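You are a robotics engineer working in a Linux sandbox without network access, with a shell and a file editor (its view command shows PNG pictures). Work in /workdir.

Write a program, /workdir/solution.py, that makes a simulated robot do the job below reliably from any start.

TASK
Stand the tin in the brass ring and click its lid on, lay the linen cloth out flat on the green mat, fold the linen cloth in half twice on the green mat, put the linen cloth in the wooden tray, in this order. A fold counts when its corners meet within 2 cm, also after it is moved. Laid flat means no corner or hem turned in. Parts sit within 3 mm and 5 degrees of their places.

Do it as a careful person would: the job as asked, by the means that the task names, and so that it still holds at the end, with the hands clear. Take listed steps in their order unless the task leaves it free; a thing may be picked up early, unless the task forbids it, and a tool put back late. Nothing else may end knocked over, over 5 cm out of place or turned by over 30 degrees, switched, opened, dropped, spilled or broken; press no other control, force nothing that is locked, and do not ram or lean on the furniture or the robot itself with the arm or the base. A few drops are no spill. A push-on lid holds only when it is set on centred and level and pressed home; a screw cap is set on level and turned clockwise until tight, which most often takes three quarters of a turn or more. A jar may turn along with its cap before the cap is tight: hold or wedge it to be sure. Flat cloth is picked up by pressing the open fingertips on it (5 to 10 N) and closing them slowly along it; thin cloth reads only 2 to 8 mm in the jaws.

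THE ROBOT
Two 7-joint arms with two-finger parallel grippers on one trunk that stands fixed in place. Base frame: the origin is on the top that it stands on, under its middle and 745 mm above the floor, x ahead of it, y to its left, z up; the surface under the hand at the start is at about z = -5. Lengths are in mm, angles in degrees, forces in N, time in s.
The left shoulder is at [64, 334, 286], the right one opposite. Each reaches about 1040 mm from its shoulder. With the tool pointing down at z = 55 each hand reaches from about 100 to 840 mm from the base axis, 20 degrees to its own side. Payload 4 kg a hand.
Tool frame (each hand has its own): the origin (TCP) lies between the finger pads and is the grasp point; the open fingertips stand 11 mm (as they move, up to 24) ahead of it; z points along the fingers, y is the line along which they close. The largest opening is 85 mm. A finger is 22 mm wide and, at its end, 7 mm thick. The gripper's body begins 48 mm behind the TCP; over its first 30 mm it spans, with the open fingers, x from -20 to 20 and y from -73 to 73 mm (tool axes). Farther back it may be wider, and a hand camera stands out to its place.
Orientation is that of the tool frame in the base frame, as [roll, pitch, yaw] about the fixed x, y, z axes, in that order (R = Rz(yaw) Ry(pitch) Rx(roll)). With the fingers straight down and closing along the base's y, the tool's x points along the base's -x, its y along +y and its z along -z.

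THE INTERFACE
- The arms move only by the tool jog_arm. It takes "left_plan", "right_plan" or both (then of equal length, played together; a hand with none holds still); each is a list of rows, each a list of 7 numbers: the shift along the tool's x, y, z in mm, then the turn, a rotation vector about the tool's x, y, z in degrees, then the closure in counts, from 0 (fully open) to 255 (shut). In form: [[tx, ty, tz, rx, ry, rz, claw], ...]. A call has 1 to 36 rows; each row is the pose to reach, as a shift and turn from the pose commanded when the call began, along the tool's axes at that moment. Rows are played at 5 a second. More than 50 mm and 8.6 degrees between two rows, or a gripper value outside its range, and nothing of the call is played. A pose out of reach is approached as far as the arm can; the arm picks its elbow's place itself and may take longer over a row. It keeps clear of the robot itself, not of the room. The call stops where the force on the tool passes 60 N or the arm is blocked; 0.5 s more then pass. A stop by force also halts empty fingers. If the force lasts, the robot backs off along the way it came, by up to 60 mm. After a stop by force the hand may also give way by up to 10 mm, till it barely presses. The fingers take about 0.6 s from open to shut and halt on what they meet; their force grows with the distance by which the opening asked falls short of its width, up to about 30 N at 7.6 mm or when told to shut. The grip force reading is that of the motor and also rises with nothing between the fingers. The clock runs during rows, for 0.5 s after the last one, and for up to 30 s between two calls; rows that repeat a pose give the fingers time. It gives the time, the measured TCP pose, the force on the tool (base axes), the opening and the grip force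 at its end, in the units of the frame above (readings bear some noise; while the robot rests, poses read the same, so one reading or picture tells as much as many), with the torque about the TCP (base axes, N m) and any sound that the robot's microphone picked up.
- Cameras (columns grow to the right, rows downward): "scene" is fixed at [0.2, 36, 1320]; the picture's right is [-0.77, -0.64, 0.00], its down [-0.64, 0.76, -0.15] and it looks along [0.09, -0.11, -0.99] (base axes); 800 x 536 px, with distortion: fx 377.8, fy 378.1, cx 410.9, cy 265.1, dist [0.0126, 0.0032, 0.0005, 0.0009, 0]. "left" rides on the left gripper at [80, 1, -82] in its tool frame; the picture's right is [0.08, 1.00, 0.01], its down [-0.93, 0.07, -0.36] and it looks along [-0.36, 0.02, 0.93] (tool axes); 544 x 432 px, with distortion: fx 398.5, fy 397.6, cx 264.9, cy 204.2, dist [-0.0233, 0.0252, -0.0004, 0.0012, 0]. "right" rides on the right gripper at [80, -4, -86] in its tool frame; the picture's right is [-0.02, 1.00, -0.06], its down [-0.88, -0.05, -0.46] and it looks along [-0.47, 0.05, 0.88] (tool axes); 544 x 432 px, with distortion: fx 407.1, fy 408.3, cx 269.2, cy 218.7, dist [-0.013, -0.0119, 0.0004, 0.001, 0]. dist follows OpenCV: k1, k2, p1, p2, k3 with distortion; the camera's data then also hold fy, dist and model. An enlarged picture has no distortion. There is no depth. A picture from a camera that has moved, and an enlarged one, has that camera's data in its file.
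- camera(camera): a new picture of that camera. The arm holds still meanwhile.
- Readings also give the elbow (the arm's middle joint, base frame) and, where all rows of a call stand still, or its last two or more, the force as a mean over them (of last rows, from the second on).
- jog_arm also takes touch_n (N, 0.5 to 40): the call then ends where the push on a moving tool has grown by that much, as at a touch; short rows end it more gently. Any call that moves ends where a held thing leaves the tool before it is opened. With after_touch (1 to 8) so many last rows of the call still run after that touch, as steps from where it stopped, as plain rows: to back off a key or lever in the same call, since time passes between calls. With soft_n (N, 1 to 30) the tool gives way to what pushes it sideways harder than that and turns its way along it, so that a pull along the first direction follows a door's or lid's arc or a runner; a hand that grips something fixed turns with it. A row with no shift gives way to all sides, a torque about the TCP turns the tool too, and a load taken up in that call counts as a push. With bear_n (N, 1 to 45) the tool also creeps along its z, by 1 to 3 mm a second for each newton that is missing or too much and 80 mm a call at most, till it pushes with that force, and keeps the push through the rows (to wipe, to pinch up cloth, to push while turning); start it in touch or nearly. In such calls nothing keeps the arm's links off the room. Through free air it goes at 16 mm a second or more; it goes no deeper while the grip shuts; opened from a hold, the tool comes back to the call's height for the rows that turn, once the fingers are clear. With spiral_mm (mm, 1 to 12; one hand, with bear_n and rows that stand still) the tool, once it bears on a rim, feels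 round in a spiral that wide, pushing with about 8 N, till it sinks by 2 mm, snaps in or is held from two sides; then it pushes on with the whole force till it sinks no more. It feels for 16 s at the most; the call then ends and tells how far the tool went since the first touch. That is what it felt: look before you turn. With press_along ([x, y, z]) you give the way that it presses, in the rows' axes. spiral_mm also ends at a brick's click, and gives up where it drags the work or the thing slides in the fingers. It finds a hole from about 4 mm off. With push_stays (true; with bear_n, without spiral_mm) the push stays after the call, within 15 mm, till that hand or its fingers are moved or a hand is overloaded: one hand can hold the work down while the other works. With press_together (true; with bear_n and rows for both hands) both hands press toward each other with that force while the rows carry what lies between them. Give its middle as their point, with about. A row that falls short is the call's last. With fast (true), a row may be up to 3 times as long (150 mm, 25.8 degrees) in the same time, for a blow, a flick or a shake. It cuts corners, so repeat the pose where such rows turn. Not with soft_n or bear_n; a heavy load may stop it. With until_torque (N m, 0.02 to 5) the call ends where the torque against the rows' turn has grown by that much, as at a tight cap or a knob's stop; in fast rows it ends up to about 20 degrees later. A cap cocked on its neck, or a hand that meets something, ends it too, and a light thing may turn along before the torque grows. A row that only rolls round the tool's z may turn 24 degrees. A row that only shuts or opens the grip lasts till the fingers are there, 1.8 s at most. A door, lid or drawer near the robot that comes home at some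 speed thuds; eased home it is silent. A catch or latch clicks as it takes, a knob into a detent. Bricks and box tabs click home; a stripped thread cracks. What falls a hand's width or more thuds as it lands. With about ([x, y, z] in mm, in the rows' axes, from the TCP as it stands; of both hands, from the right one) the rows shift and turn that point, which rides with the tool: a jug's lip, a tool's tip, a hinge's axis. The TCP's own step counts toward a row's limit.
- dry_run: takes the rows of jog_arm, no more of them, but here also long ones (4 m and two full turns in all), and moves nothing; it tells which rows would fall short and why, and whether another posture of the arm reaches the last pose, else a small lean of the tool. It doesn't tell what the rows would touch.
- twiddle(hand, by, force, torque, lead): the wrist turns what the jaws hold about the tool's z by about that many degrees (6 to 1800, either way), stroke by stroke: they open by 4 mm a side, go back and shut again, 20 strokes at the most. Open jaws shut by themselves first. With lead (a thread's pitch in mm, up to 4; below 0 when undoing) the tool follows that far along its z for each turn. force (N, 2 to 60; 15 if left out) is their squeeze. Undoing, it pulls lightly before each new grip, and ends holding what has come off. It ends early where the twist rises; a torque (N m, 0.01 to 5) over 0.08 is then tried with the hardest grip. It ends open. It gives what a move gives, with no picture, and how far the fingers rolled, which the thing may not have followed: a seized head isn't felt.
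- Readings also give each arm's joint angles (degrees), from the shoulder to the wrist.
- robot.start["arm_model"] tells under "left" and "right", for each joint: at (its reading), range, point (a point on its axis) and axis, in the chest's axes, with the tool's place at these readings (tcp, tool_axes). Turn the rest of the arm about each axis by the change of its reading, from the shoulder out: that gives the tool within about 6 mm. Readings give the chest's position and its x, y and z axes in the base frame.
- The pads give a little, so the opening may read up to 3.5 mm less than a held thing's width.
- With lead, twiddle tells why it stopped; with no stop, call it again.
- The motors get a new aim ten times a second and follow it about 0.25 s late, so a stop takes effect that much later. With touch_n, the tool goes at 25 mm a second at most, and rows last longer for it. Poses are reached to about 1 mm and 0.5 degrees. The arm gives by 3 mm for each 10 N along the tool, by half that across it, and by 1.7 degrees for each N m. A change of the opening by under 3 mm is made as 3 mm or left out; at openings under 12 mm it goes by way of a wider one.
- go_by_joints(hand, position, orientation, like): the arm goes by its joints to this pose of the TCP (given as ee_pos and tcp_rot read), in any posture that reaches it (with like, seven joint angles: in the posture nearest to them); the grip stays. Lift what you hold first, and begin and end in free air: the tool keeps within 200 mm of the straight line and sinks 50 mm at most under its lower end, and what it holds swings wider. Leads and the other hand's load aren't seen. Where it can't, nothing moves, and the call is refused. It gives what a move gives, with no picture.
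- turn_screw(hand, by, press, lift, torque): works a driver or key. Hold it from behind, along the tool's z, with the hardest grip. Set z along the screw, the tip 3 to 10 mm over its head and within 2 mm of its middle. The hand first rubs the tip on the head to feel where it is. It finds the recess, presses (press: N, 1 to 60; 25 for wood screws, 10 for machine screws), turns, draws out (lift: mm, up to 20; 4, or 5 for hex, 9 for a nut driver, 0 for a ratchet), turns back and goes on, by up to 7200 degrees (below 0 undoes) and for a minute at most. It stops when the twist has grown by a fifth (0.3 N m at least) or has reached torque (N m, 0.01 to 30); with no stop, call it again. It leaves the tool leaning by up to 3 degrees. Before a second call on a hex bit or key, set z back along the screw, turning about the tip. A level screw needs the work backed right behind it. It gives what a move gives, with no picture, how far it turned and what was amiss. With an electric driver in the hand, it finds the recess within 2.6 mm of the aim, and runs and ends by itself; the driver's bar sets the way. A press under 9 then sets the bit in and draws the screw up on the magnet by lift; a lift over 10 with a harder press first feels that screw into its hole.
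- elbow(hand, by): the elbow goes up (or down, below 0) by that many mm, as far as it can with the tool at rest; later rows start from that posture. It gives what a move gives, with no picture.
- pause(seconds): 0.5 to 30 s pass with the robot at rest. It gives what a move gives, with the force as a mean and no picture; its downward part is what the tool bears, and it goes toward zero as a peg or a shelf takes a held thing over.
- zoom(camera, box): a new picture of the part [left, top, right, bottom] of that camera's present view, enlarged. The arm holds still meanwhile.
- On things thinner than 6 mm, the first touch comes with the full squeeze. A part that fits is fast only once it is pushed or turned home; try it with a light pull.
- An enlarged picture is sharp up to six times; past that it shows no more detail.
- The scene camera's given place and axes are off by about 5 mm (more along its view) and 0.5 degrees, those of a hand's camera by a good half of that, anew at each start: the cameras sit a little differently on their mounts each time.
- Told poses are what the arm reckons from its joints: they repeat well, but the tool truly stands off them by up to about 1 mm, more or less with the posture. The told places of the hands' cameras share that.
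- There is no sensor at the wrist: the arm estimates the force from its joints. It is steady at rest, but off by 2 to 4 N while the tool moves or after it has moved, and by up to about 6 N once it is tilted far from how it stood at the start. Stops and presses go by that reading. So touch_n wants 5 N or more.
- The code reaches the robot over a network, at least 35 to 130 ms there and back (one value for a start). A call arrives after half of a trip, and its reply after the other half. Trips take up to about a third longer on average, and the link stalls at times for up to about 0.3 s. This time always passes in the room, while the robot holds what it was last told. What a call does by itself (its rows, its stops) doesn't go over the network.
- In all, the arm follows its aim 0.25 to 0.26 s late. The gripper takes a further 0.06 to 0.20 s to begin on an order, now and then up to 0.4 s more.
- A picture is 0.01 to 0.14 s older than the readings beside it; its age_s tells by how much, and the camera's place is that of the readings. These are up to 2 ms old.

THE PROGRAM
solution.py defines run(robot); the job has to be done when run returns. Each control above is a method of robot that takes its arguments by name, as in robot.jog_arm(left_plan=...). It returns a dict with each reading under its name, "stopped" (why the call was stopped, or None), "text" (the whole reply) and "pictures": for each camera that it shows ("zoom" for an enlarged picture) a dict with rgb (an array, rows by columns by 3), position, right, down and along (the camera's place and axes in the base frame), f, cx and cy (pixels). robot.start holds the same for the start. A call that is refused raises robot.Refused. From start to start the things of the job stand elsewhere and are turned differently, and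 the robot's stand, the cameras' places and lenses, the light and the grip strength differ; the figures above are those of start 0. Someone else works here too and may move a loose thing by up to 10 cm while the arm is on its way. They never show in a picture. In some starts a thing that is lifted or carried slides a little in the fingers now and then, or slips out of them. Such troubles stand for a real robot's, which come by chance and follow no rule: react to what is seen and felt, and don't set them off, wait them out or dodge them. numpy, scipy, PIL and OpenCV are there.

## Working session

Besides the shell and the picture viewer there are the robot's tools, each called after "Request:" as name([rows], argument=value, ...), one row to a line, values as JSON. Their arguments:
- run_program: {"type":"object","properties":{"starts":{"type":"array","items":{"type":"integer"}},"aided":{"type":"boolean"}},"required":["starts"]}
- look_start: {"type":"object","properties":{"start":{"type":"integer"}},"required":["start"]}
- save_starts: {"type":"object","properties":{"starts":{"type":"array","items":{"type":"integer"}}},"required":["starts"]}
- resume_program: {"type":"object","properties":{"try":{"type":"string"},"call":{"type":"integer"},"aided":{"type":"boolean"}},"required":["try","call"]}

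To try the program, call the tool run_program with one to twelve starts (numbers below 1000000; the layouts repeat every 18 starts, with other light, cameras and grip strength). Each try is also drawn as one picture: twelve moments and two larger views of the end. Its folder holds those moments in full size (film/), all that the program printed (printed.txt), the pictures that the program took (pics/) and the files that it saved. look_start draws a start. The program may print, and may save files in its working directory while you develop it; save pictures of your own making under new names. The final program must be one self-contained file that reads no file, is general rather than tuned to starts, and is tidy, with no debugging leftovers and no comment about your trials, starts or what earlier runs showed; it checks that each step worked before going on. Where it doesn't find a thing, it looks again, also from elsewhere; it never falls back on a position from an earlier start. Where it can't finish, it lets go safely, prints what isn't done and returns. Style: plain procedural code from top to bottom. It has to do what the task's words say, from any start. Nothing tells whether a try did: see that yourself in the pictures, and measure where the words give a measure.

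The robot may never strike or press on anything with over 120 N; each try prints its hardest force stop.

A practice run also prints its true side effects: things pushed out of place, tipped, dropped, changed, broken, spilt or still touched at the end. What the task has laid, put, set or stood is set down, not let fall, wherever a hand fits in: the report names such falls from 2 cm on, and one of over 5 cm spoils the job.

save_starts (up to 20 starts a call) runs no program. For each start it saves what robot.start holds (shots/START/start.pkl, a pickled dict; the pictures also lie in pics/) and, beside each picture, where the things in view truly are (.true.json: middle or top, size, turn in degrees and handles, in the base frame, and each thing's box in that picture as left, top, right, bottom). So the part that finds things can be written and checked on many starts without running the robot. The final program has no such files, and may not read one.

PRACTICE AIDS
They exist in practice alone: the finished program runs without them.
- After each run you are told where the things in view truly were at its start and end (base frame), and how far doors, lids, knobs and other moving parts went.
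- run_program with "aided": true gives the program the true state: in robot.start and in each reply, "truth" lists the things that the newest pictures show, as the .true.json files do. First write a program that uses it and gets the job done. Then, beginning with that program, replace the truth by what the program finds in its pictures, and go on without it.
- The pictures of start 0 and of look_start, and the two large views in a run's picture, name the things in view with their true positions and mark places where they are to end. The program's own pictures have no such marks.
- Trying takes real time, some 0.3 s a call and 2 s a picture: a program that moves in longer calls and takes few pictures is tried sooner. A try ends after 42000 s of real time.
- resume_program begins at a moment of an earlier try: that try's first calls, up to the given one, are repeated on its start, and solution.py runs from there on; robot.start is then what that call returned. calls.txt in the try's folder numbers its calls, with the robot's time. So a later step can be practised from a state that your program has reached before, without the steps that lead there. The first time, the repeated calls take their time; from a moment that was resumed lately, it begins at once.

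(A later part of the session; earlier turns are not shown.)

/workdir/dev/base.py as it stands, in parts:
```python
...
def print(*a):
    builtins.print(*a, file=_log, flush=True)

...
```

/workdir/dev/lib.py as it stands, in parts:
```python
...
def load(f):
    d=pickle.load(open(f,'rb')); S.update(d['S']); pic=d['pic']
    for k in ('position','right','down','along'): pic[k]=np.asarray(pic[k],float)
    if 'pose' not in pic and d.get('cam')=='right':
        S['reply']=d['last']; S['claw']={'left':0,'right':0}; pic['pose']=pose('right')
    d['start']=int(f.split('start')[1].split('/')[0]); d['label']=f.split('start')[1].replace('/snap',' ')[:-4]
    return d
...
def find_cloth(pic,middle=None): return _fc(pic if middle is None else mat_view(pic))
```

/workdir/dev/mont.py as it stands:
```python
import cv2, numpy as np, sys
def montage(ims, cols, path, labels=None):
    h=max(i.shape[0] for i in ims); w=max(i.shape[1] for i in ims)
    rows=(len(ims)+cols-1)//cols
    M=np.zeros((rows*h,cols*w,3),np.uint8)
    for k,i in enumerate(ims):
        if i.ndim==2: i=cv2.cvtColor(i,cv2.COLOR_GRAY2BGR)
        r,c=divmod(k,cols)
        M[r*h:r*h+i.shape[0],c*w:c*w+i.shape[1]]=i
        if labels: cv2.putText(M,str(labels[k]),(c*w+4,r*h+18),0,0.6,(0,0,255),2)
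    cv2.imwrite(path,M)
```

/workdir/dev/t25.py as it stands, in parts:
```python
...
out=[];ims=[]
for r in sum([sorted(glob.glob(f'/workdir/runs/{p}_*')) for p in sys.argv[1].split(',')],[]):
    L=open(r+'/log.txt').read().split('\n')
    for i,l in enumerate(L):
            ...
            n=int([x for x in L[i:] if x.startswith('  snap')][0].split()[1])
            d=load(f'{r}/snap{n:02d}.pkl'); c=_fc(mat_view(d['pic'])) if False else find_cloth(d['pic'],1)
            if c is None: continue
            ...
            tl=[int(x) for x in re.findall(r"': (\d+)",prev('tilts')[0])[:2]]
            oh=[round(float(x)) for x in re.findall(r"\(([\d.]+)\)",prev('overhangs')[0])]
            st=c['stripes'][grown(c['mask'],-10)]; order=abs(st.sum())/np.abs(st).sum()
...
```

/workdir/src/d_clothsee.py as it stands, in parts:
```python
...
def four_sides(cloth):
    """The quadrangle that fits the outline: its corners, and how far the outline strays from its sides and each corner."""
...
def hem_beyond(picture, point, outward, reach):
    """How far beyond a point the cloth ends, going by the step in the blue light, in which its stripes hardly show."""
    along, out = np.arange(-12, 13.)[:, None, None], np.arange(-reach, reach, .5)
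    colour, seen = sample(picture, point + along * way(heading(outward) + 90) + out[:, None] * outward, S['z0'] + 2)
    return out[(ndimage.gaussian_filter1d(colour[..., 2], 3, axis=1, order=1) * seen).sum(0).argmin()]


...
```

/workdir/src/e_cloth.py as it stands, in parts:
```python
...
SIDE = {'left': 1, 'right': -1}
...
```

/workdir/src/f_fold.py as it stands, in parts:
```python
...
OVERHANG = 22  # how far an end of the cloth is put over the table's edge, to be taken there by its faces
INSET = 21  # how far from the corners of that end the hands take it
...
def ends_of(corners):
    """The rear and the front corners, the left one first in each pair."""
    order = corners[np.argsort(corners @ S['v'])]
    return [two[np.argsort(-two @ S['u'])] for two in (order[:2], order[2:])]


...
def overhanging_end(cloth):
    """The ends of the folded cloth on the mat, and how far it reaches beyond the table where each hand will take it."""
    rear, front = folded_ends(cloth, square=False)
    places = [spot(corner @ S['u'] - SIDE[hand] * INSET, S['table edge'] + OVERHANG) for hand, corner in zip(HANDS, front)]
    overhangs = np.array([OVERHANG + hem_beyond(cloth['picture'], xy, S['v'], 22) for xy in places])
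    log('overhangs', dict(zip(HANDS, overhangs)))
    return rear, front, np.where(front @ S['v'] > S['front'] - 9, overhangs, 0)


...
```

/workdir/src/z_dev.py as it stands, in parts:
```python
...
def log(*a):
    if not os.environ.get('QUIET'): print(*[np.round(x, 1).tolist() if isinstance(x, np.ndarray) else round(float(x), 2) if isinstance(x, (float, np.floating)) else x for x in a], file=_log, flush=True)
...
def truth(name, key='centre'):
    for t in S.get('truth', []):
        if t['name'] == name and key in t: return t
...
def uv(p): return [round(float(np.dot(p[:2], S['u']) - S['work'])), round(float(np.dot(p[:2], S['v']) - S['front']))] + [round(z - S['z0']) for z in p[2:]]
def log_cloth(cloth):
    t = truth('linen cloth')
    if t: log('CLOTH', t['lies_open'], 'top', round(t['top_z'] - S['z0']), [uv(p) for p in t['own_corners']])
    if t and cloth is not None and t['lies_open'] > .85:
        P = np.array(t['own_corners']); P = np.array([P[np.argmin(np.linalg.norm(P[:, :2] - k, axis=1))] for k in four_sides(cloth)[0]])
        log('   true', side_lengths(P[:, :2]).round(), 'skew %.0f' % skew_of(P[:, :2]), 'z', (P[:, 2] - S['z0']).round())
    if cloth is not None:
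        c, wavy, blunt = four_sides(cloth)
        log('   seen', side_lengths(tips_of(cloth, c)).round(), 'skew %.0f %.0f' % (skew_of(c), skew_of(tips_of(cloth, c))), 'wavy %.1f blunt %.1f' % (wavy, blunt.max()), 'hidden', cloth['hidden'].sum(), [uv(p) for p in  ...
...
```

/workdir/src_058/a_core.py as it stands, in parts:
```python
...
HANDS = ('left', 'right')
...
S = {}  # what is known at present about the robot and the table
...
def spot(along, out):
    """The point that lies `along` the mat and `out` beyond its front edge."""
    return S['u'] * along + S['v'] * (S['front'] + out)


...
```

View /workdir/out/m1.png

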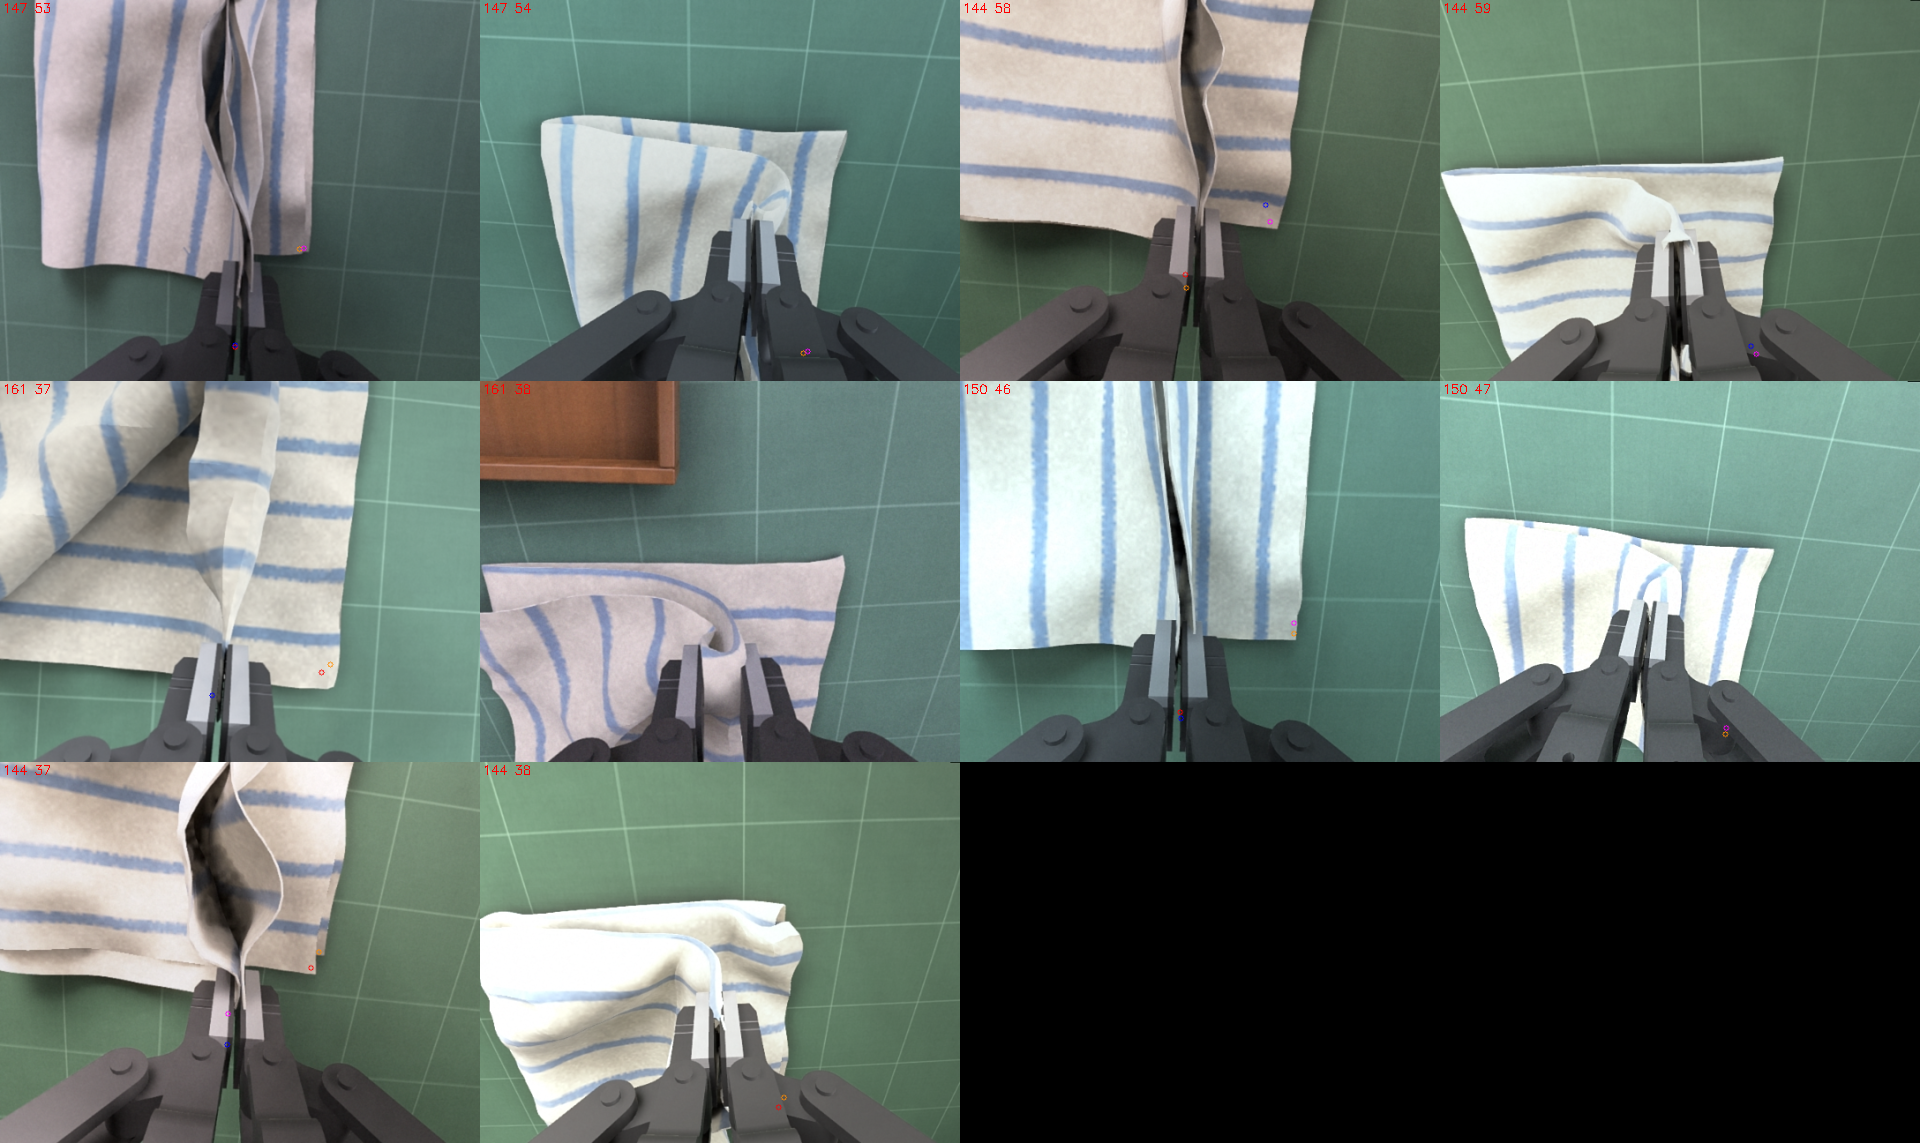

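```bash
cd /workdir/dev && sed -i "s/prev('overhangs')\[0\])/''.join(prev('overhangs')))/" t25.py && python3 t25.py 052,053,063
```

```text
053/111 tilt 60,12 oh [28, 31] wr  4.3 shift -11.5            left  14 right -10 rear  12 front   4 w5 b6 G21  order 0.89
063/147 tilt 60,13 oh [20, 25] wr  1.9 shift -10.0 -17.5 7.5  left   7 right -12 rear   7 front   7 w4 b4 G24  order 0.97
/052/93 tilt 60,14 oh [] wr  4.7                        left   3 right  12 rear   4 front   8 w12 b8 G23  order 0.98
052/107 tilt 34,16 oh [] wr  3.2                        left   8 right   3 rear  -1 front   3 w4 b4 G32  order 0.95
063/161 tilt 33,16 oh [22, 19] wr 11.9 shift -0.5 -1.5 -2.5   left   2 right  -1 rear   2 front  -2 w2 b4 G211 order 0.36
063/150 tilt 60,18 oh [27, 28] wr  4.4 shift 0.5 0.0 -2.5     left   1 right  -1 rear   1 front   5 w3 b3 G12  order 0.98
/052/96 tilt 60,20 oh [] wr  2.0                        left  -1 right   3 rear  -2 front   6 w4 b3 G18  order 0.99
053/114 tilt 60,20 oh [20, 20] wr  2.9 shift -1.5             left   1 right   3 rear  10 front   8 w5 b4 G24  order 0.75
053/123 tilt 60,20 oh [26, 28] wr  4.4 shift 3.5              left  -2 right   3 rear  -0 front   5 w2 b3 G15  order 0.96
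063/144 tilt 60,24 oh [22, 26] wr  2.0 shift -10.0 -16.5 7.5  left   3 right   3 rear   2 front   7 w7 b11 G19  order 0.87
063/144 tilt 60,24 oh [20, 26] wr  2.8 shift -0.5 -8.0 -6.0   left   9 right  -1 rear   5 front   4 w7 b8 G27  order 0.87
063/146 tilt 60,27 oh [21, 20] wr  2.3 shift 1.0 -2.0 1.5     left  -3 right   1 rear   1 front   0 w2 b5 G9   order 0.99
/052/91 tilt 60,30 oh [] wr  4.0                        left   1 right  -1 rear  -2 front   2 w2 b3 G9   order 0.95
/052/94 tilt 60,33 oh [] wr  4.1                        left  -2 right   3 rear  -1 front   6 w2 b3 G11  order 0.98
063/155 tilt 60,33 oh [24, 26] wr  3.1 shift -2.0 -3.0 -2.5   left  -3 right  -0 rear   4 front   2 w3 b5 G14  order 0.98
052/101 tilt 60,34 oh [] wr  2.1                        left  -2 right  -3 rear  -2 front   1 w2 b3 G9   order 0.99
/052/99 tilt 60,34 oh [] wr  5.0                        left  -1 right   2 rear   0 front   4 w4 b4 G19  order 0.99
063/151 tilt 60,34 oh [30, 28] wr  4.5 shift -0.5 -4.0 -3.0   left  -0 right   1 rear   2 front   2 w2 b4 G13  order 0.91
063/153 tilt 60,34 oh [24, 19] wr 12.3 shift -4.0 -3.0 -1.0   left  -3 right   3 rear   4 front   4 w2 b3 G15  order 0.93
/052/97 tilt 60,35 oh [] wr  4.0                        left   4 right   1 rear  -0 front   6 w7 b7 G22  order 0.98
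053/124 tilt 60,36 oh [28, 26] wr  2.1 shift -8.0             left   1 right   3 rear  12 front   1 w7 b7 G20  order 0.98
053/122 tilt 60,37 oh [24, 28] wr  4.2 shift -2.5             left   2 right  -0 rear   2 front   4 w3 b4 G25  order 0.95
063/160 tilt 60,37 oh [22, 22] wr  2.4 shift 3.0 0.5 -0.5     left  -3 right   2 rear   1 front   5 w2 b3 G10  order 0.94
063/158 tilt 60,38 oh [16, 18] wr  3.5 shift -3.0 -0.5 0.0    left   2 right  -1 rear   3 front   0 w3 b5 G10  order 0.98
/052/95 tilt 60,39 oh [] wr  3.5                        left   8 right  -0 rear   1 front   7 w3 b4 G17  order 0.97
053/121 tilt 60,41 oh [26, 28] wr  3.2 shift 2.0              left   3 right   6 rear   3 front  10 w4 b5 G12  order 0.97
052/102 tilt 60,44 oh [] wr  3.1                        left   3 right   3 rear   1 front   4 w3 b7 G34  order 0.97
```

View /workdir/out/m1.png

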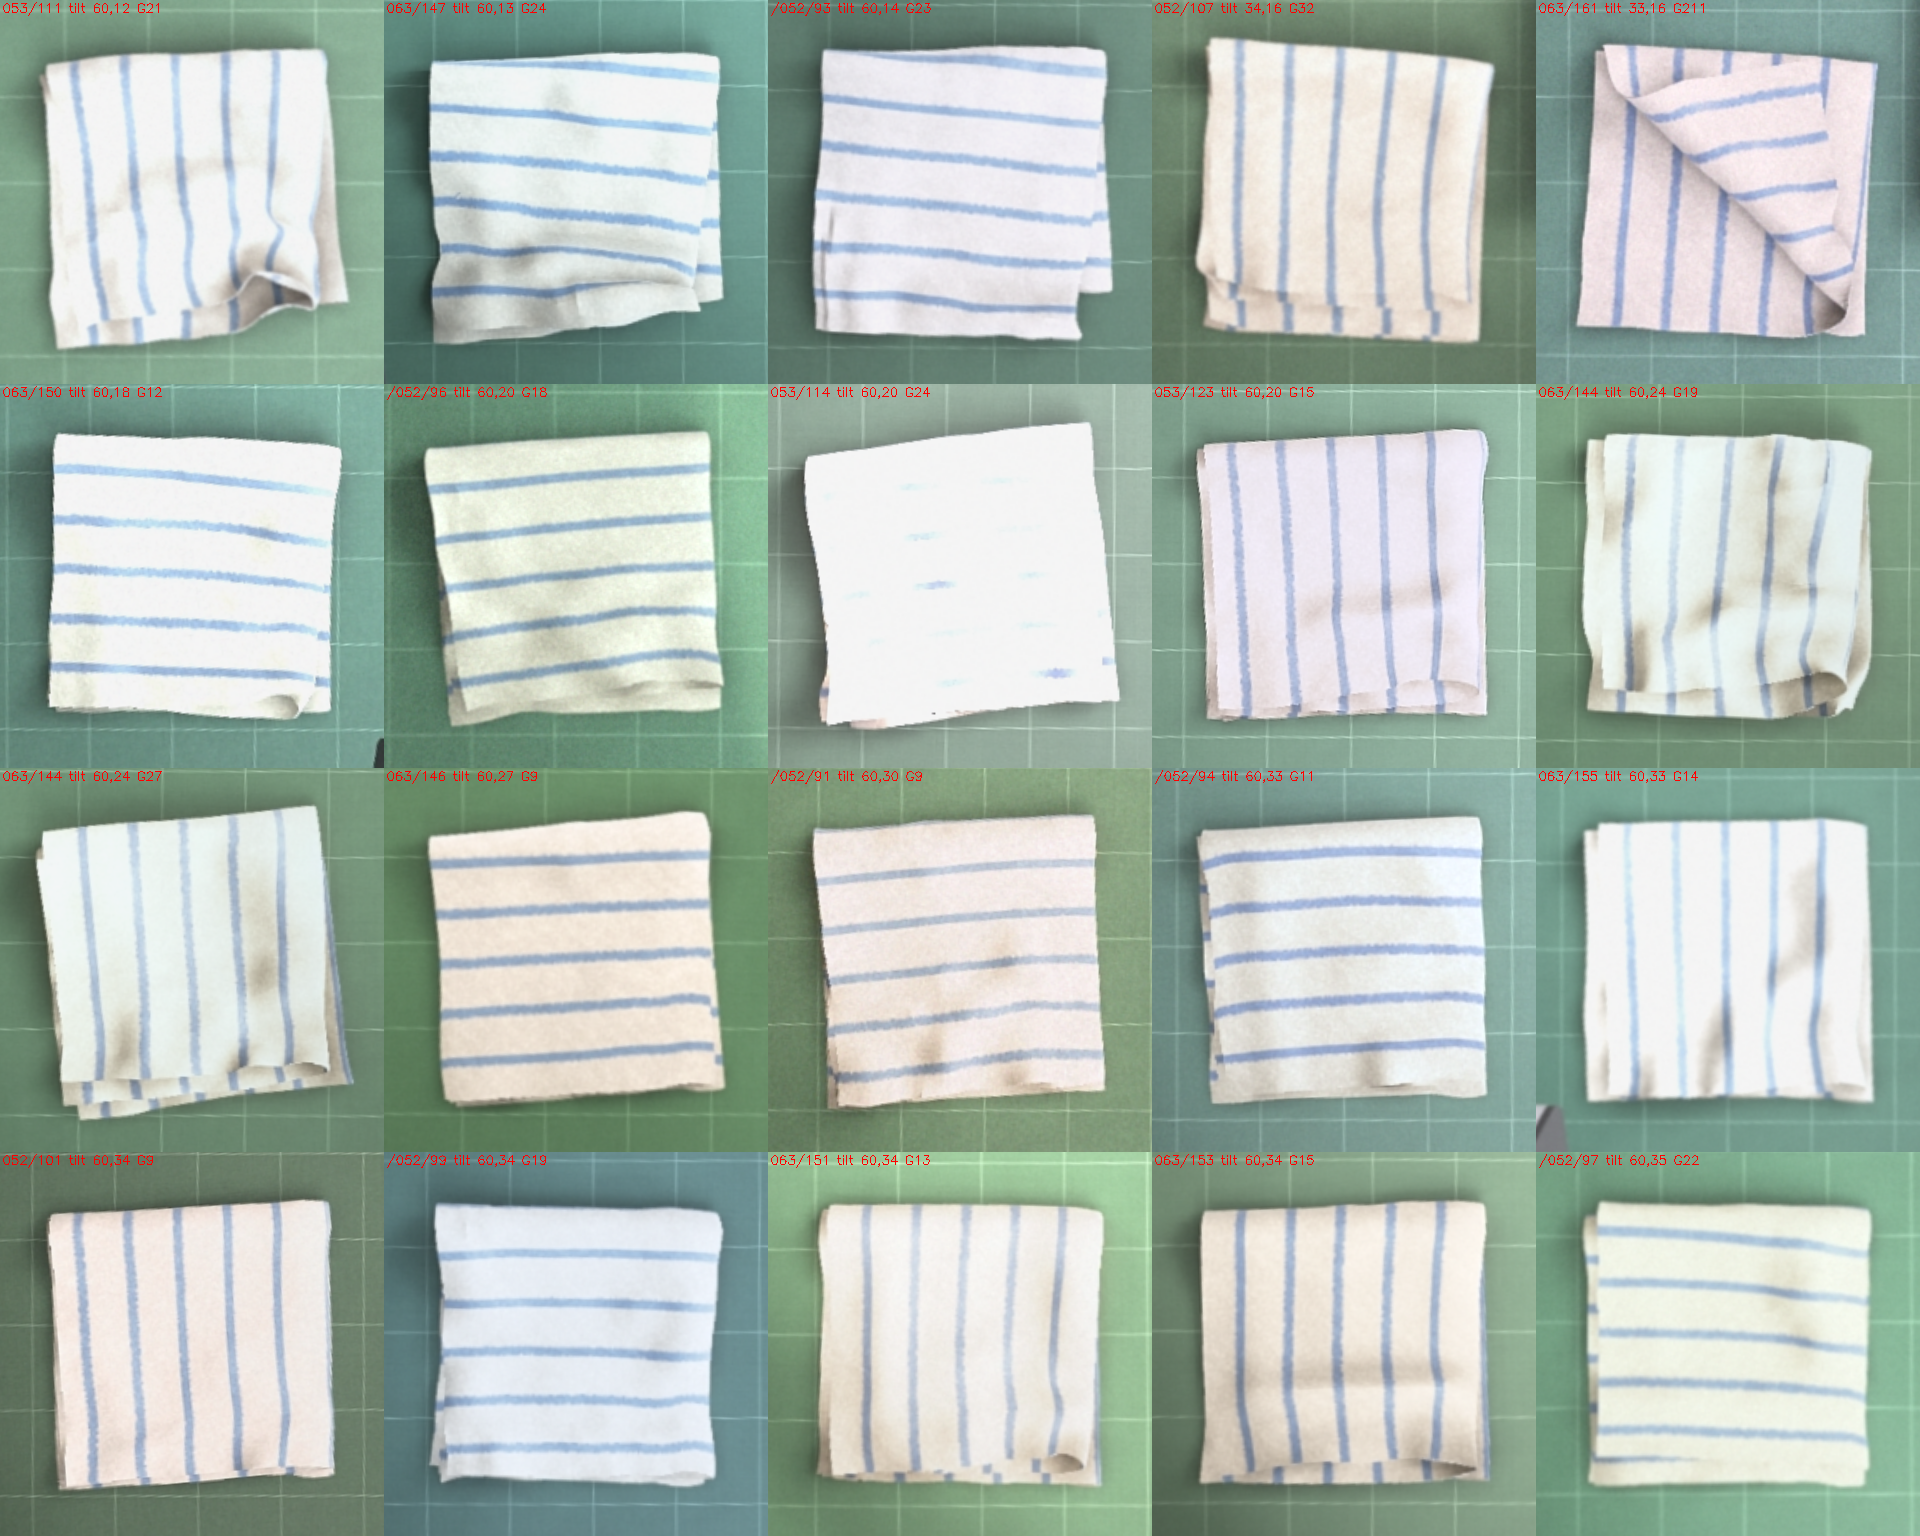

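```bash
cd /workdir/dev && cat > t26.py <<'E'
import os; os.environ['QUIET']='1'
from lib import *
import re
A=[]
for r in sum([sorted(glob.glob(f'/workdir/runs/{p}_*')) for p in sys.argv[1].split(',')],[]):
    L=open(r+'/log.txt').read().split('\n')
    for i,l in enumerate(L):
        if l.startswith(sys.argv[2]):
            n=int([x for x in L[i:] if x.startswith('  snap')][0].split()[1])
            d=load(f'{r}/snap{n:02d}.pkl'); c=find_cloth(d['pic'],1)
            if c is None or not truth('linen cloth'): continue
            rear,front=ends_of(four_sides(c)[0]); E=S['table edge']
            places = [spot(corner @ S['u'] - SIDE[hand] * INSET, E + OVERHANG) for hand, corner in zip(HANDS, front)]
            m = np.array([OVERHANG + hem_beyond(c['picture'], xy, S['v'], 22) for xy in places])
            ln=S['side']/(1 if sys.argv[2]=='FOLD1' else 2)
            p=rear@S['v']-S['front']-E+ln
            P=np.array([uv(x) for x in truth('linen cloth')['own_corners']],float); P=P[np.argsort(P[:,1])][(2 if sys.argv[2]=='FOLD1' else 0):]
            arc=np.hypot(P[:,1]-E,np.minimum(P[:,2],0))
            print(r[-12:].replace('_start','/')[-7:],'meas',m,'pred',p.round(),'true arc',arc.round(),'plan',(P[:,1]-E).round(),'z',P[:,2], 'E %.0f'%E)
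            A.append([m[0],p[0],arc.mean(),(P[:,1]-E).max()])
A=np.array(A)
for nm,x in (('meas-arc',A[:,0]-A[:,2]),('pred-arc',A[:,1]-A[:,2]),('mean-arc',A[:,:2].mean(1)-A[:,2]),('meas-plan',A[:,0]-A[:,3])): print(nm,np.median(x).round(1),np.std(x).round(1))
E
python3 t26.py 052,053,063 FOLD1; python3 t26.py 053,055,063 pushed
```

```text
052/101 meas [17.  18.5] pred [21. 27.] true arc [21. 19.] plan [17. 17.] z [-13.  -9.] E 10
052/102 meas [21.5 26.5] pred [28. 20.] true arc [19. 20.] plan [19. 20.] z [-2. -3.] E 11
052/107 meas [17. 21.] pred [26. 22.] true arc [16. 19.] plan [10. 14.] z [-12. -12.] E 11
/052/91 meas [21.  23.5] pred [19. 26.] true arc [21. 24.] plan [21. 23.] z [ 0. -8.] E 10
/052/92 meas [42.  18.5] pred [10. 24.] true arc [ 7. 19.] plan [ 7. 19.] z [-2.  4.] E 9
/052/93 meas [20.5 20.5] pred [23. 25.] true arc [19. 24.] plan [19. 23.] z [ 1. -4.] E 12
/052/94 meas [23.5 22. ] pred [21. 26.] true arc [20. 25.] plan [20. 24.] z [ 2. -4.] E 10
/052/95 meas [24.5 19.5] pred [17. 23.] true arc [17. 27.] plan [17. 27.] z [ 8. -2.] E 11
/052/96 meas [18. 19.] pred [19. 25.] true arc [20. 25.] plan [20. 23.] z [-2. -9.] E 12
/052/97 meas [22. 25.] pred [19. 24.] true arc [16. 20.] plan [15. 20.] z [-6.  0.] E 10
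/052/99 meas [24. 25.] pred [29. 23.] true arc [24. 26.] plan [17. 25.] z [-17.  -7.] E 10
053/111 meas [20. 26.] pred [ 2. 21.] true arc [ 0. 18.] plan [-0. 18.] z [ 0. -2.] E 10
053/111 meas [27.5 31. ] pred [20. 28.] true arc [19. 19.] plan [19. 19.] z [-2. -4.] E 10
053/114 meas [20.  19.5] pred [15. 21.] true arc [16. 23.] plan [16. 23.] z [4. 0.] E 11
053/121 meas [26. 28.] pred [15. 23.] true arc [18. 31.] plan [18. 31.] z [ 2. -3.] E 11
053/122 meas [23.5 27.5] pred [21. 26.] true arc [20. 25.] plan [19. 25.] z [-7. -2.] E 10
053/123 meas [26.  27.5] pred [25. 25.] true arc [22. 25.] plan [17. 22.] z [-13. -10.] E 10
053/124 meas [28.5 26. ] pred [24. 29.] true arc [21. 23.] plan [18. 23.] z [-11.  -3.] E 10
063/144 meas [22. 26.] pred [25. 17.] true arc [20. 20.] plan [20. 20.] z [-3.  4.] E 10
063/144 meas [20.  26.5] pred [26. 21.] true arc [17. 21.] plan [16. 21.] z [-7. -1.] E 10
063/146 meas [21. 20.] pred [21. 23.] true arc [20. 25.] plan [20. 25.] z [-1. -3.] E 11
063/147 meas [35.5 27. ] pred [21. 25.] true arc [18. 25.] plan [18. 25.] z [0. 0.] E 12
063/147 meas [20.5 25. ] pred [22. 24.] true arc [19. 24.] plan [19. 24.] z [0. 0.] E 12
063/150 meas [27.  28.5] pred [25. 29.] true arc [21. 26.] plan [21. 26.] z [ 7. -2.] E 8
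063/151 meas [30.5 27.5] pred [27. 23.] true arc [29. 26.] plan [24. 25.] z [-15.  -4.] E 12
063/153 meas [24.5 19. ] pred [23. 25.] true arc [22. 24.] plan [19. 20.] z [-11. -13.] E 11
063/155 meas [27.5 22. ] pred [25. 22.] true arc [22. 26.] plan [21. 26.] z [-2. -1.] E 10
063/155 meas [24.  26.5] pred [29. 25.] true arc [24. 24.] plan [22. 23.] z [-7. -4.] E 10
063/158 meas [16.5 18.5] pred [25. 24.] true arc [22. 24.] plan [15. 20.] z [-16. -12.] E 11
063/160 meas [22.  21.5] pred [19. 25.] true arc [19. 21.] plan [19. 20.] z [10. -5.] E 10
063/161 meas [22. 19.] pred [32. 26.] true arc [29. 30.] plan [18. 23.] z [-23. -19.] E 10
meas-arc 1.6 6.5
pred-arc 1.0 3.9
mean-arc 1.4 3.4
meas-plan 0.5 5.4
053/114 meas [29. 21.] pred [16. 13.] true arc [ 9. 12. 21. 25.] plan [ 7. 10. 21. 25.] z [-5. -6. 16. 13.] E 11
053/121 meas [21. 13.] pred [21.  5.] true arc [13. 16. 19. 21.] plan [13. 16. 19. 21.] z [ 3.  5.  7. 10.] E 11
053/121 meas [27.  27.5] pred [26. 20.] true arc [20. 22. 25. 28.] plan [20. 22. 25. 28.] z [0. 1. 4. 7.] E 11
053/122 meas [26.5 26.5] pred [26. 23.] true arc [17. 20. 24. 29.] plan [14. 20. 24. 29.] z [-10.   1.  14.   4.] E 10
053/123 meas [19.  25.5] pred [25. 21.] true arc [13. 15. 23. 22.] plan [12. 15. 21. 21.] z [-4.  8. -8. -1.] E 10
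053/124 meas [21.5  9.5] pred [11.  7.] true arc [ 1.  6.  7. 20.] plan [ 1.  6.  7. 20.] z [ 2.  3. 11.  7.] E 10
053/124 meas [30.  23.5] pred [19. 21.] true arc [ 9. 15. 17. 29.] plan [ 9. 15. 17. 29.] z [ 1.  1. 10.  4.] E 10
055/132 meas [ 8.5 27.5] pred [ 5. 22.] true arc [3. 4. 4. 6.] plan [-3.  4.  4.  6.] z [20. 14.  0.  9.] E 12
055/132 meas [14.  31.5] pred [14. 25.] true arc [ 6. 11. 12. 13.] plan [ 6. 11. 12. 13.] z [19.  0. 13.  9.] E 12
055/132 meas [16.5 32.5] pred [17. 26.] true arc [ 9. 13. 15. 16.] plan [ 9. 13. 15. 16.] z [19.  1. 13.  8.] E 12
055/132 meas [21. 26.] pred [25. 16.] true arc [ 5. 19. 19. 22.] plan [ 5. 19. 19. 21.] z [13.  1. 13. -2.] E 12
055/133 meas [14.5 13.5] pred [11. 10.] true arc [ 1.  6.  9. 11.] plan [-1.  6.  9. 11.] z [ 1. 10. 10. 11.] E 10
055/133 meas [24. 24.] pred [21. 19.] true arc [ 8. 16. 19. 21.] plan [ 8. 16. 19. 21.] z [ 0. 10.  9. 11.] E 10
055/136 meas [31.5 34.5] pred [-17.  54.] true arc [56. 47. 42. 36.] plan [-56. -47. -42. -36.] z [4. 1. 1. 1.] E 10
055/142 meas [13.5 29.5] pred [26. 27.] true arc [11. 12. 22. 24.] plan [11. 12. 22. 24.] z [ 2.  9. -2.  0.] E 11
055/142 meas [23.5 38. ] pred [36. 35.] true arc [20. 23. 32. 33.] plan [19. 23. 29. 30.] z [ -7.   1. -14. -14.] E 11
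055/142 meas [22.  30.5] pred [25. 27.] true arc [18. 20. 21. 22.] plan [16. 19. 21. 22.] z [-9. -8.  1.  3.] E 11
063/144 meas [16.5 16. ] pred [12. 13.] true arc [ 2.  7. 14. 15.] plan [-2.  7. 14. 15.] z [0. 1. 9. 4.] E 10
063/144 meas [23.5 26. ] pred [19. 24.] true arc [ 5. 14. 22. 22.] plan [ 5. 14. 22. 22.] z [1. 1. 3. 9.] E 10
063/146 meas [19.5 20. ] pred [29. 20.] true arc [17. 21. 21. 23.] plan [13. 20. 20. 22.] z [-11.  -7.  -6.  -8.] E 11
063/150 meas [24.5 26. ] pred [27. 21.] true arc [16. 21. 23. 26.] plan [13. 20. 23. 25.] z [-10.  -7.   1.  -8.] E 8
063/151 meas [15.  13.5] pred [15. 12.] true arc [ 5.  6. 13. 16.] plan [ 5.  6. 13. 16.] z [12.  4.  5.  5.] E 12
063/151 meas [21.  19.5] pred [20. 19.] true arc [12. 12. 18. 22.] plan [12. 12. 18. 22.] z [ 3. 12.  4.  5.] E 12
063/153 meas [14.  25.5] pred [11. 25.] true arc [ 2.  5.  6. 14.] plan [ 2.  5.  6. 14.] z [0. 3. 8. 7.] E 11
063/153 meas [19.5 30.5] pred [16. 30.] true arc [ 7. 10. 11. 20.] plan [ 7. 10. 11. 20.] z [0. 2. 7. 6.] E 11
063/155 meas [22.  24.5] pred [21. 24.] true arc [ 7. 12. 15. 19.] plan [ 7. 11. 15. 19.] z [ 4. -1.  1.  2.] E 10
063/158 meas [23. 21.] pred [28. 21.] true arc [13. 18. 17. 23.] plan [12. 17. 17. 22.] z [-2. -2.  5. -2.] E 11
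063/160 meas [23.5 20. ] pred [27. 19.] true arc [17. 19. 22. 23.] plan [12. 18. 18. 19.] z [-12.  -4. -12. -12.] E 10
063/161 meas [20.5 11.5] pred [28. 18.] true arc [117.  11.  14.  23.] plan [-117.   11.   14.   23.] z [ 7. -1. -1.  3.] E 10
063/161 meas [25.  21.5] pred [36. 32.] true arc [104.  19.  23.  30.] plan [-104.   17.   21.   28.] z [  7.  -9. -10. -11.] E 10
meas-arc 4.2 8.0
pred-arc 4.1 12.7
mean-arc 4.3 9.2
meas-plan 0.2 12.5
```

```bash
cd /workdir && for f in runs/*/log.txt; do awk -v f=$f '/^WORK/{exit} /^take /{what=$2} /held thing left/{s=1; printf "%s %s %s | ", f, what, $7} s&&/TRUE/{ if ((what=="tin" && /wax tin/)||(what=="lid" && /tin lid/)) {print substr($0,10,150); s=0} } END{if(s)print "?"}' $f; done; grep -l "^take tin" runs/*/log.txt | wc -l; grep -h "GiveUp" runs/*/log.txt | sort | uniq -c
```

```text
runs/005_start5/log.txt  hand): | ?
runs/006_start1/log.txt  hand): | ?
runs/006_start11/log.txt  hand): | ?
runs/006_start3/log.txt  hand): | ?
runs/009_start14/log.txt  hand): | ?
runs/023_start5/log.txt tin 10 | ?
runs/023_start7/log.txt tin 11 | ?
runs/026_start44/log.txt tin 11 | wax tin {'centre': [591.0, -560.0, 16.0], 'size': [54.0, 54.0, 30.0], 'yaw': 126.0, 'tilt': 0, 'foot_top_z': [1.0, 31.0]}
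runs/027_start39/log.txt  5 | ?
runs/032_start39/log.txt  3 | ?
runs/035_start39/log.txt  2 | runs/035_start39/log.txt  2 | runs/035_start39/log.txt  2 | ?
runs/045_start50/log.txt lid 5 | tin lid {'centre': [560.0, -424.0, 7.0], 'size': [59.0, 59.0, 13.0], 'yaw': 112.0, 'tilt': 0, 'foot_top_z': [1.0, 14.0]}
runs/049_start73/log.txt tin 11 | wax tin {'centre': [651.0, -392.0, 15.0], 'size': [57.0, 57.0, 32.0], 'yaw': 136.0, 'tilt': 0, 'foot_top_z': [-1.0, 31.0]}
runs/049_start74/log.txt tin 5 | wax tin {'centre': [605.0, -352.0, 16.0], 'size': [57.0, 57.0, 32.0], 'yaw': 125.0, 'tilt': 0, 'foot_top_z': [0.0, 32.0]}
runs/049_start74/log.txt lid 10 | tin lid {'centre': [609.0, -336.0, 6.0], 'size': [59.0, 59.0, 13.0], 'yaw': 127.0, 'tilt': 0, 'foot_top_z': [0.0, 12.0]}
runs/049_start77/log.txt tin 10 | ?
runs/049_start80/log.txt tin 5 | wax tin {'centre': [518.0, -488.0, 16.0], 'size': [54.0, 54.0, 30.0], 'yaw': 127.0, 'tilt': 0, 'foot_top_z': [1.0, 31.0]}
runs/049_start80/log.txt tin 8 | wax tin {'centre': [557.0, -500.0, 16.0], 'size': [54.0, 54.0, 30.0], 'yaw': 118.0, 'tilt': 0, 'foot_top_z': [1.0, 31.0]}
runs/052_start92/log.txt lid 11 | tin lid {'centre': [622.0, -353.0, 6.0], 'size': [59.0, 59.0, 13.0], 'yaw': 149.0, 'tilt': 0, 'foot_top_z': [0.0, 12.0]}
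runs/052_start96/log.txt lid 13 | tin lid {'centre': [759.0, -323.0, 9.0], 'size': [57.0, 57.0, 12.0], 'yaw': 120.0, 'tilt': 11, 'foot_top_z': [-3.0, 22.0]}
runs/055_start140/log.txt tin 5 | wax tin {'centre': [609.0, -503.0, 17.0], 'size': [58.0, 58.0, 32.0], 'yaw': 127.0, 'tilt': 0, 'foot_top_z': [1.0, 33.0]}
runs/055_start142/log.txt tin 8 | wax tin {'centre': [667.0, -608.0, 18.0], 'size': [55.0, 55.0, 30.0], 'yaw': 133.0, 'tilt': 13, 'foot_top_z': [-4.0, 39.0]}
runs/063_start148/log.txt tin 10 | wax tin {'centre': [677.0, -522.0, 26.0], 'size': [57.0, 57.0, 32.0], 'yaw': 131.0, 'tilt': 3, 'foot_top_z': [9.0, 44.0]}
96
      2     raise GiveUp('a pose is out of the %s arm\'s reach' % hand)
      1     raise GiveUp('the %s could not be made out' % name)
      3     raise GiveUp('the %s was not found' % name)
     13     raise GiveUp('the cloth could not be folded and put away neatly')
     16     raise GiveUp('the cloth would not lie flat')
      2     raise GiveUp('the lid would not click on')
      1     raise GiveUp('the table\'s edge was not felt')
      1 <run_path>.GiveUp: a pose is out of the left arm's reach
      1 <run_path>.GiveUp: a pose is out of the right arm's reach
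     13 <run_path>.GiveUp: the cloth could not be folded and put away neatly
     16 <run_path>.GiveUp: the cloth would not lie flat
      2 <run_path>.GiveUp: the lid would not click on
      3 <run_path>.GiveUp: the ring was not found
      1 <run_path>.GiveUp: the table's edge was not felt
      1 <run_path>.GiveUp: the tin could not be made out
      1 GiveUp: the cloth was not found
      1 GiveUp: the lid was not found
      1 GiveUp: the tin would not go into the ring
```

```bash
cd /workdir && for r in 023_start5 023_start7 049_start77; do grep -A8 "held thing left" runs/$r/log.txt | head -12 | cut -c1-150; done; cd dev; cat > t27.py <<'E'
import os; os.environ['QUIET']='1'
from lib import *
ims=[]
for r in '023_start5 023_start7 049_start77 052_start96 055_start142 063_start148'.split():
    L=open(f'/workdir/runs/{r}/log.txt').read().split('\n'); i=[k for k,l in enumerate(L) if 'held thing left' in l][0]
    ns=[int(x.split()[1]) for x in L[i:] if x.startswith('  snap')][:2]
    for n in ns:
        d=load(f'/workdir/runs/{r}/snap{n:02d}.pkl'); im=d['pic']['rgb'][...,::-1].copy(); cv2.putText(im,d['label'],(2,12),0,.42,(0,0,255),1); ims.append(im)
    print(r,[t for t in d['last'].get('truth',[]) if t['name'] in('wax tin','tin lid')])
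montage(ims,4,'/workdir/out/m1.png')
E
python3 t27.py
```

```text
   ! 95.4 {'stopped': 'stopped in row 10 (right hand): the held thing left the tool; the commanded pose is now the measured one'}
over r t 95.4 rt 74 call 41 [657.5, -550.0, 51.3, 131.0, 0.1, -0.2, 148.2] F [1.8, -1.1, 0.1] w 35.6 0.2 J [-20, 58, 2, 60, -2, 62, -28]
  snap 15  call 46 t 106.3
    round ring 0.0
  snap 16  call 48 t 108.7
    round ring 0.0
  snap 17  call 50 t 111.1
    round ring 0.01
  snap 18  call 52 t 113.9
   ! 156.8 {'stopped': 'stopped in row 11 (right hand): the held thing left the tool; the commanded pose is now the measured one'}
over r t 156.8 rt 120 call 65 [636.5, -424.4, 56.1, 134.9, -0.3, 0.3, 135.6] F [-1.1, 0.2, 2.3] w 39.9 0.2 J [-8, 52, 2, 74, -2, 55, -34]
  snap 27  call 70 t 167.0
    round ring 0.0
  snap 28  call 72 t 169.2
    round ring 0.0
  snap 29  call 74 t 171.0
    round ring 0.0
  snap 30  call 76 t 173.7
   ! 94.4 {'stopped': 'stopped in row 10 (right hand): the held thing left the tool; the commanded pose is now the measured one'}
  snap 15  call 46 t 105.6
    round tin 0.26
  snap 16  call 48 t 107.6
    round tin 0.14
  snap 17  call 50 t 109.8
    round tin 0.2
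  snap 18  call 52 t 112.2
    round tin 0.14
023_start5 [{'name': 'wax tin', 'centre': [657.0, -551.0, 12.0], 'size': [50.0, 50.0, 28.0], 'yaw': 129.0, 'tilt': 0, 'foot_top_z': [-2.0, 26.0]}, {'name': 'tin lid', 'centre': [543.0, -419.0, 4.0], 'size': [52.0, 52.0, 11.0], 'yaw': 131.0, 'tilt': 0, 'foot_top_z': [-2.0, 9.0]}]
023_start7 [{'name': 'wax tin', 'centre': [638.0, -427.0, 19.0], 'size': [54.0, 54.0, 30.0], 'yaw': 122.0, 'tilt': 0, 'foot_top_z': [4.0, 34.0]}, {'name': 'tin lid', 'centre': [508.0, -296.0, 10.0], 'size': [55.0, 55.0, 12.0], 'yaw': 135.0, 'tilt': 0, 'foot_top_z': [4.0, 16.0]}]
049_start77 [{'name': 'wax tin', 'centre': [663.0, -565.0, 21.0], 'size': [50.0, 50.0, 28.0], 'yaw': -22.0, 'tilt': 153, 'foot_top_z': [-5.0, 47.0]}, {'name': 'tin lid', 'centre': [545.0, -423.0, 4.0], 'size': [52.0, 52.0, 11.0], 'yaw': 129.0, 'tilt': 0, 'foot_top_z': [-2.0, 9.0]}]
052_start96 [{'name': 'wax tin', 'centre': [810.0, -370.0, 13.0], 'size': [55.0, 55.0, 31.0], 'yaw': 137.0, 'tilt': 0, 'foot_top_z': [-2.0, 29.0]}, {'name': 'tin lid', 'centre': [759.0, -323.0, 9.0], 'size': [57.0, 57.0, 12.0], 'yaw': 120.0, 'tilt': 11, 'foot_top_z': [-3.0, 22.0]}]
055_start142 [{'name': 'wax tin', 'centre': [667.0, -608.0, 18.0], 'size': [55.0, 55.0, 30.0], 'yaw': 133.0, 'tilt': 13, 'foot_top_z': [-4.0, 39.0]}, {'name': 'tin lid', 'centre': [595.0, -501.0, 3.0], 'size': [56.0, 56.0, 12.0], 'yaw': 125.0, 'tilt': 0, 'foot_top_z': [-3.0, 9.0]}]
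063_start148 [{'name': 'wax tin', 'centre': [677.0, -522.0, 26.0], 'size': [57.0, 57.0, 32.0], 'yaw': 131.0, 'tilt': 3, 'foot_top_z': [9.0, 44.0]}, {'name': 'tin lid', 'centre': [576.0, -392.0, 6.0], 'size': [59.0, 59.0, 13.0], 'yaw': 128.0, 'tilt': 0, 'foot_top_z': [0.0, 13.0]}]
```

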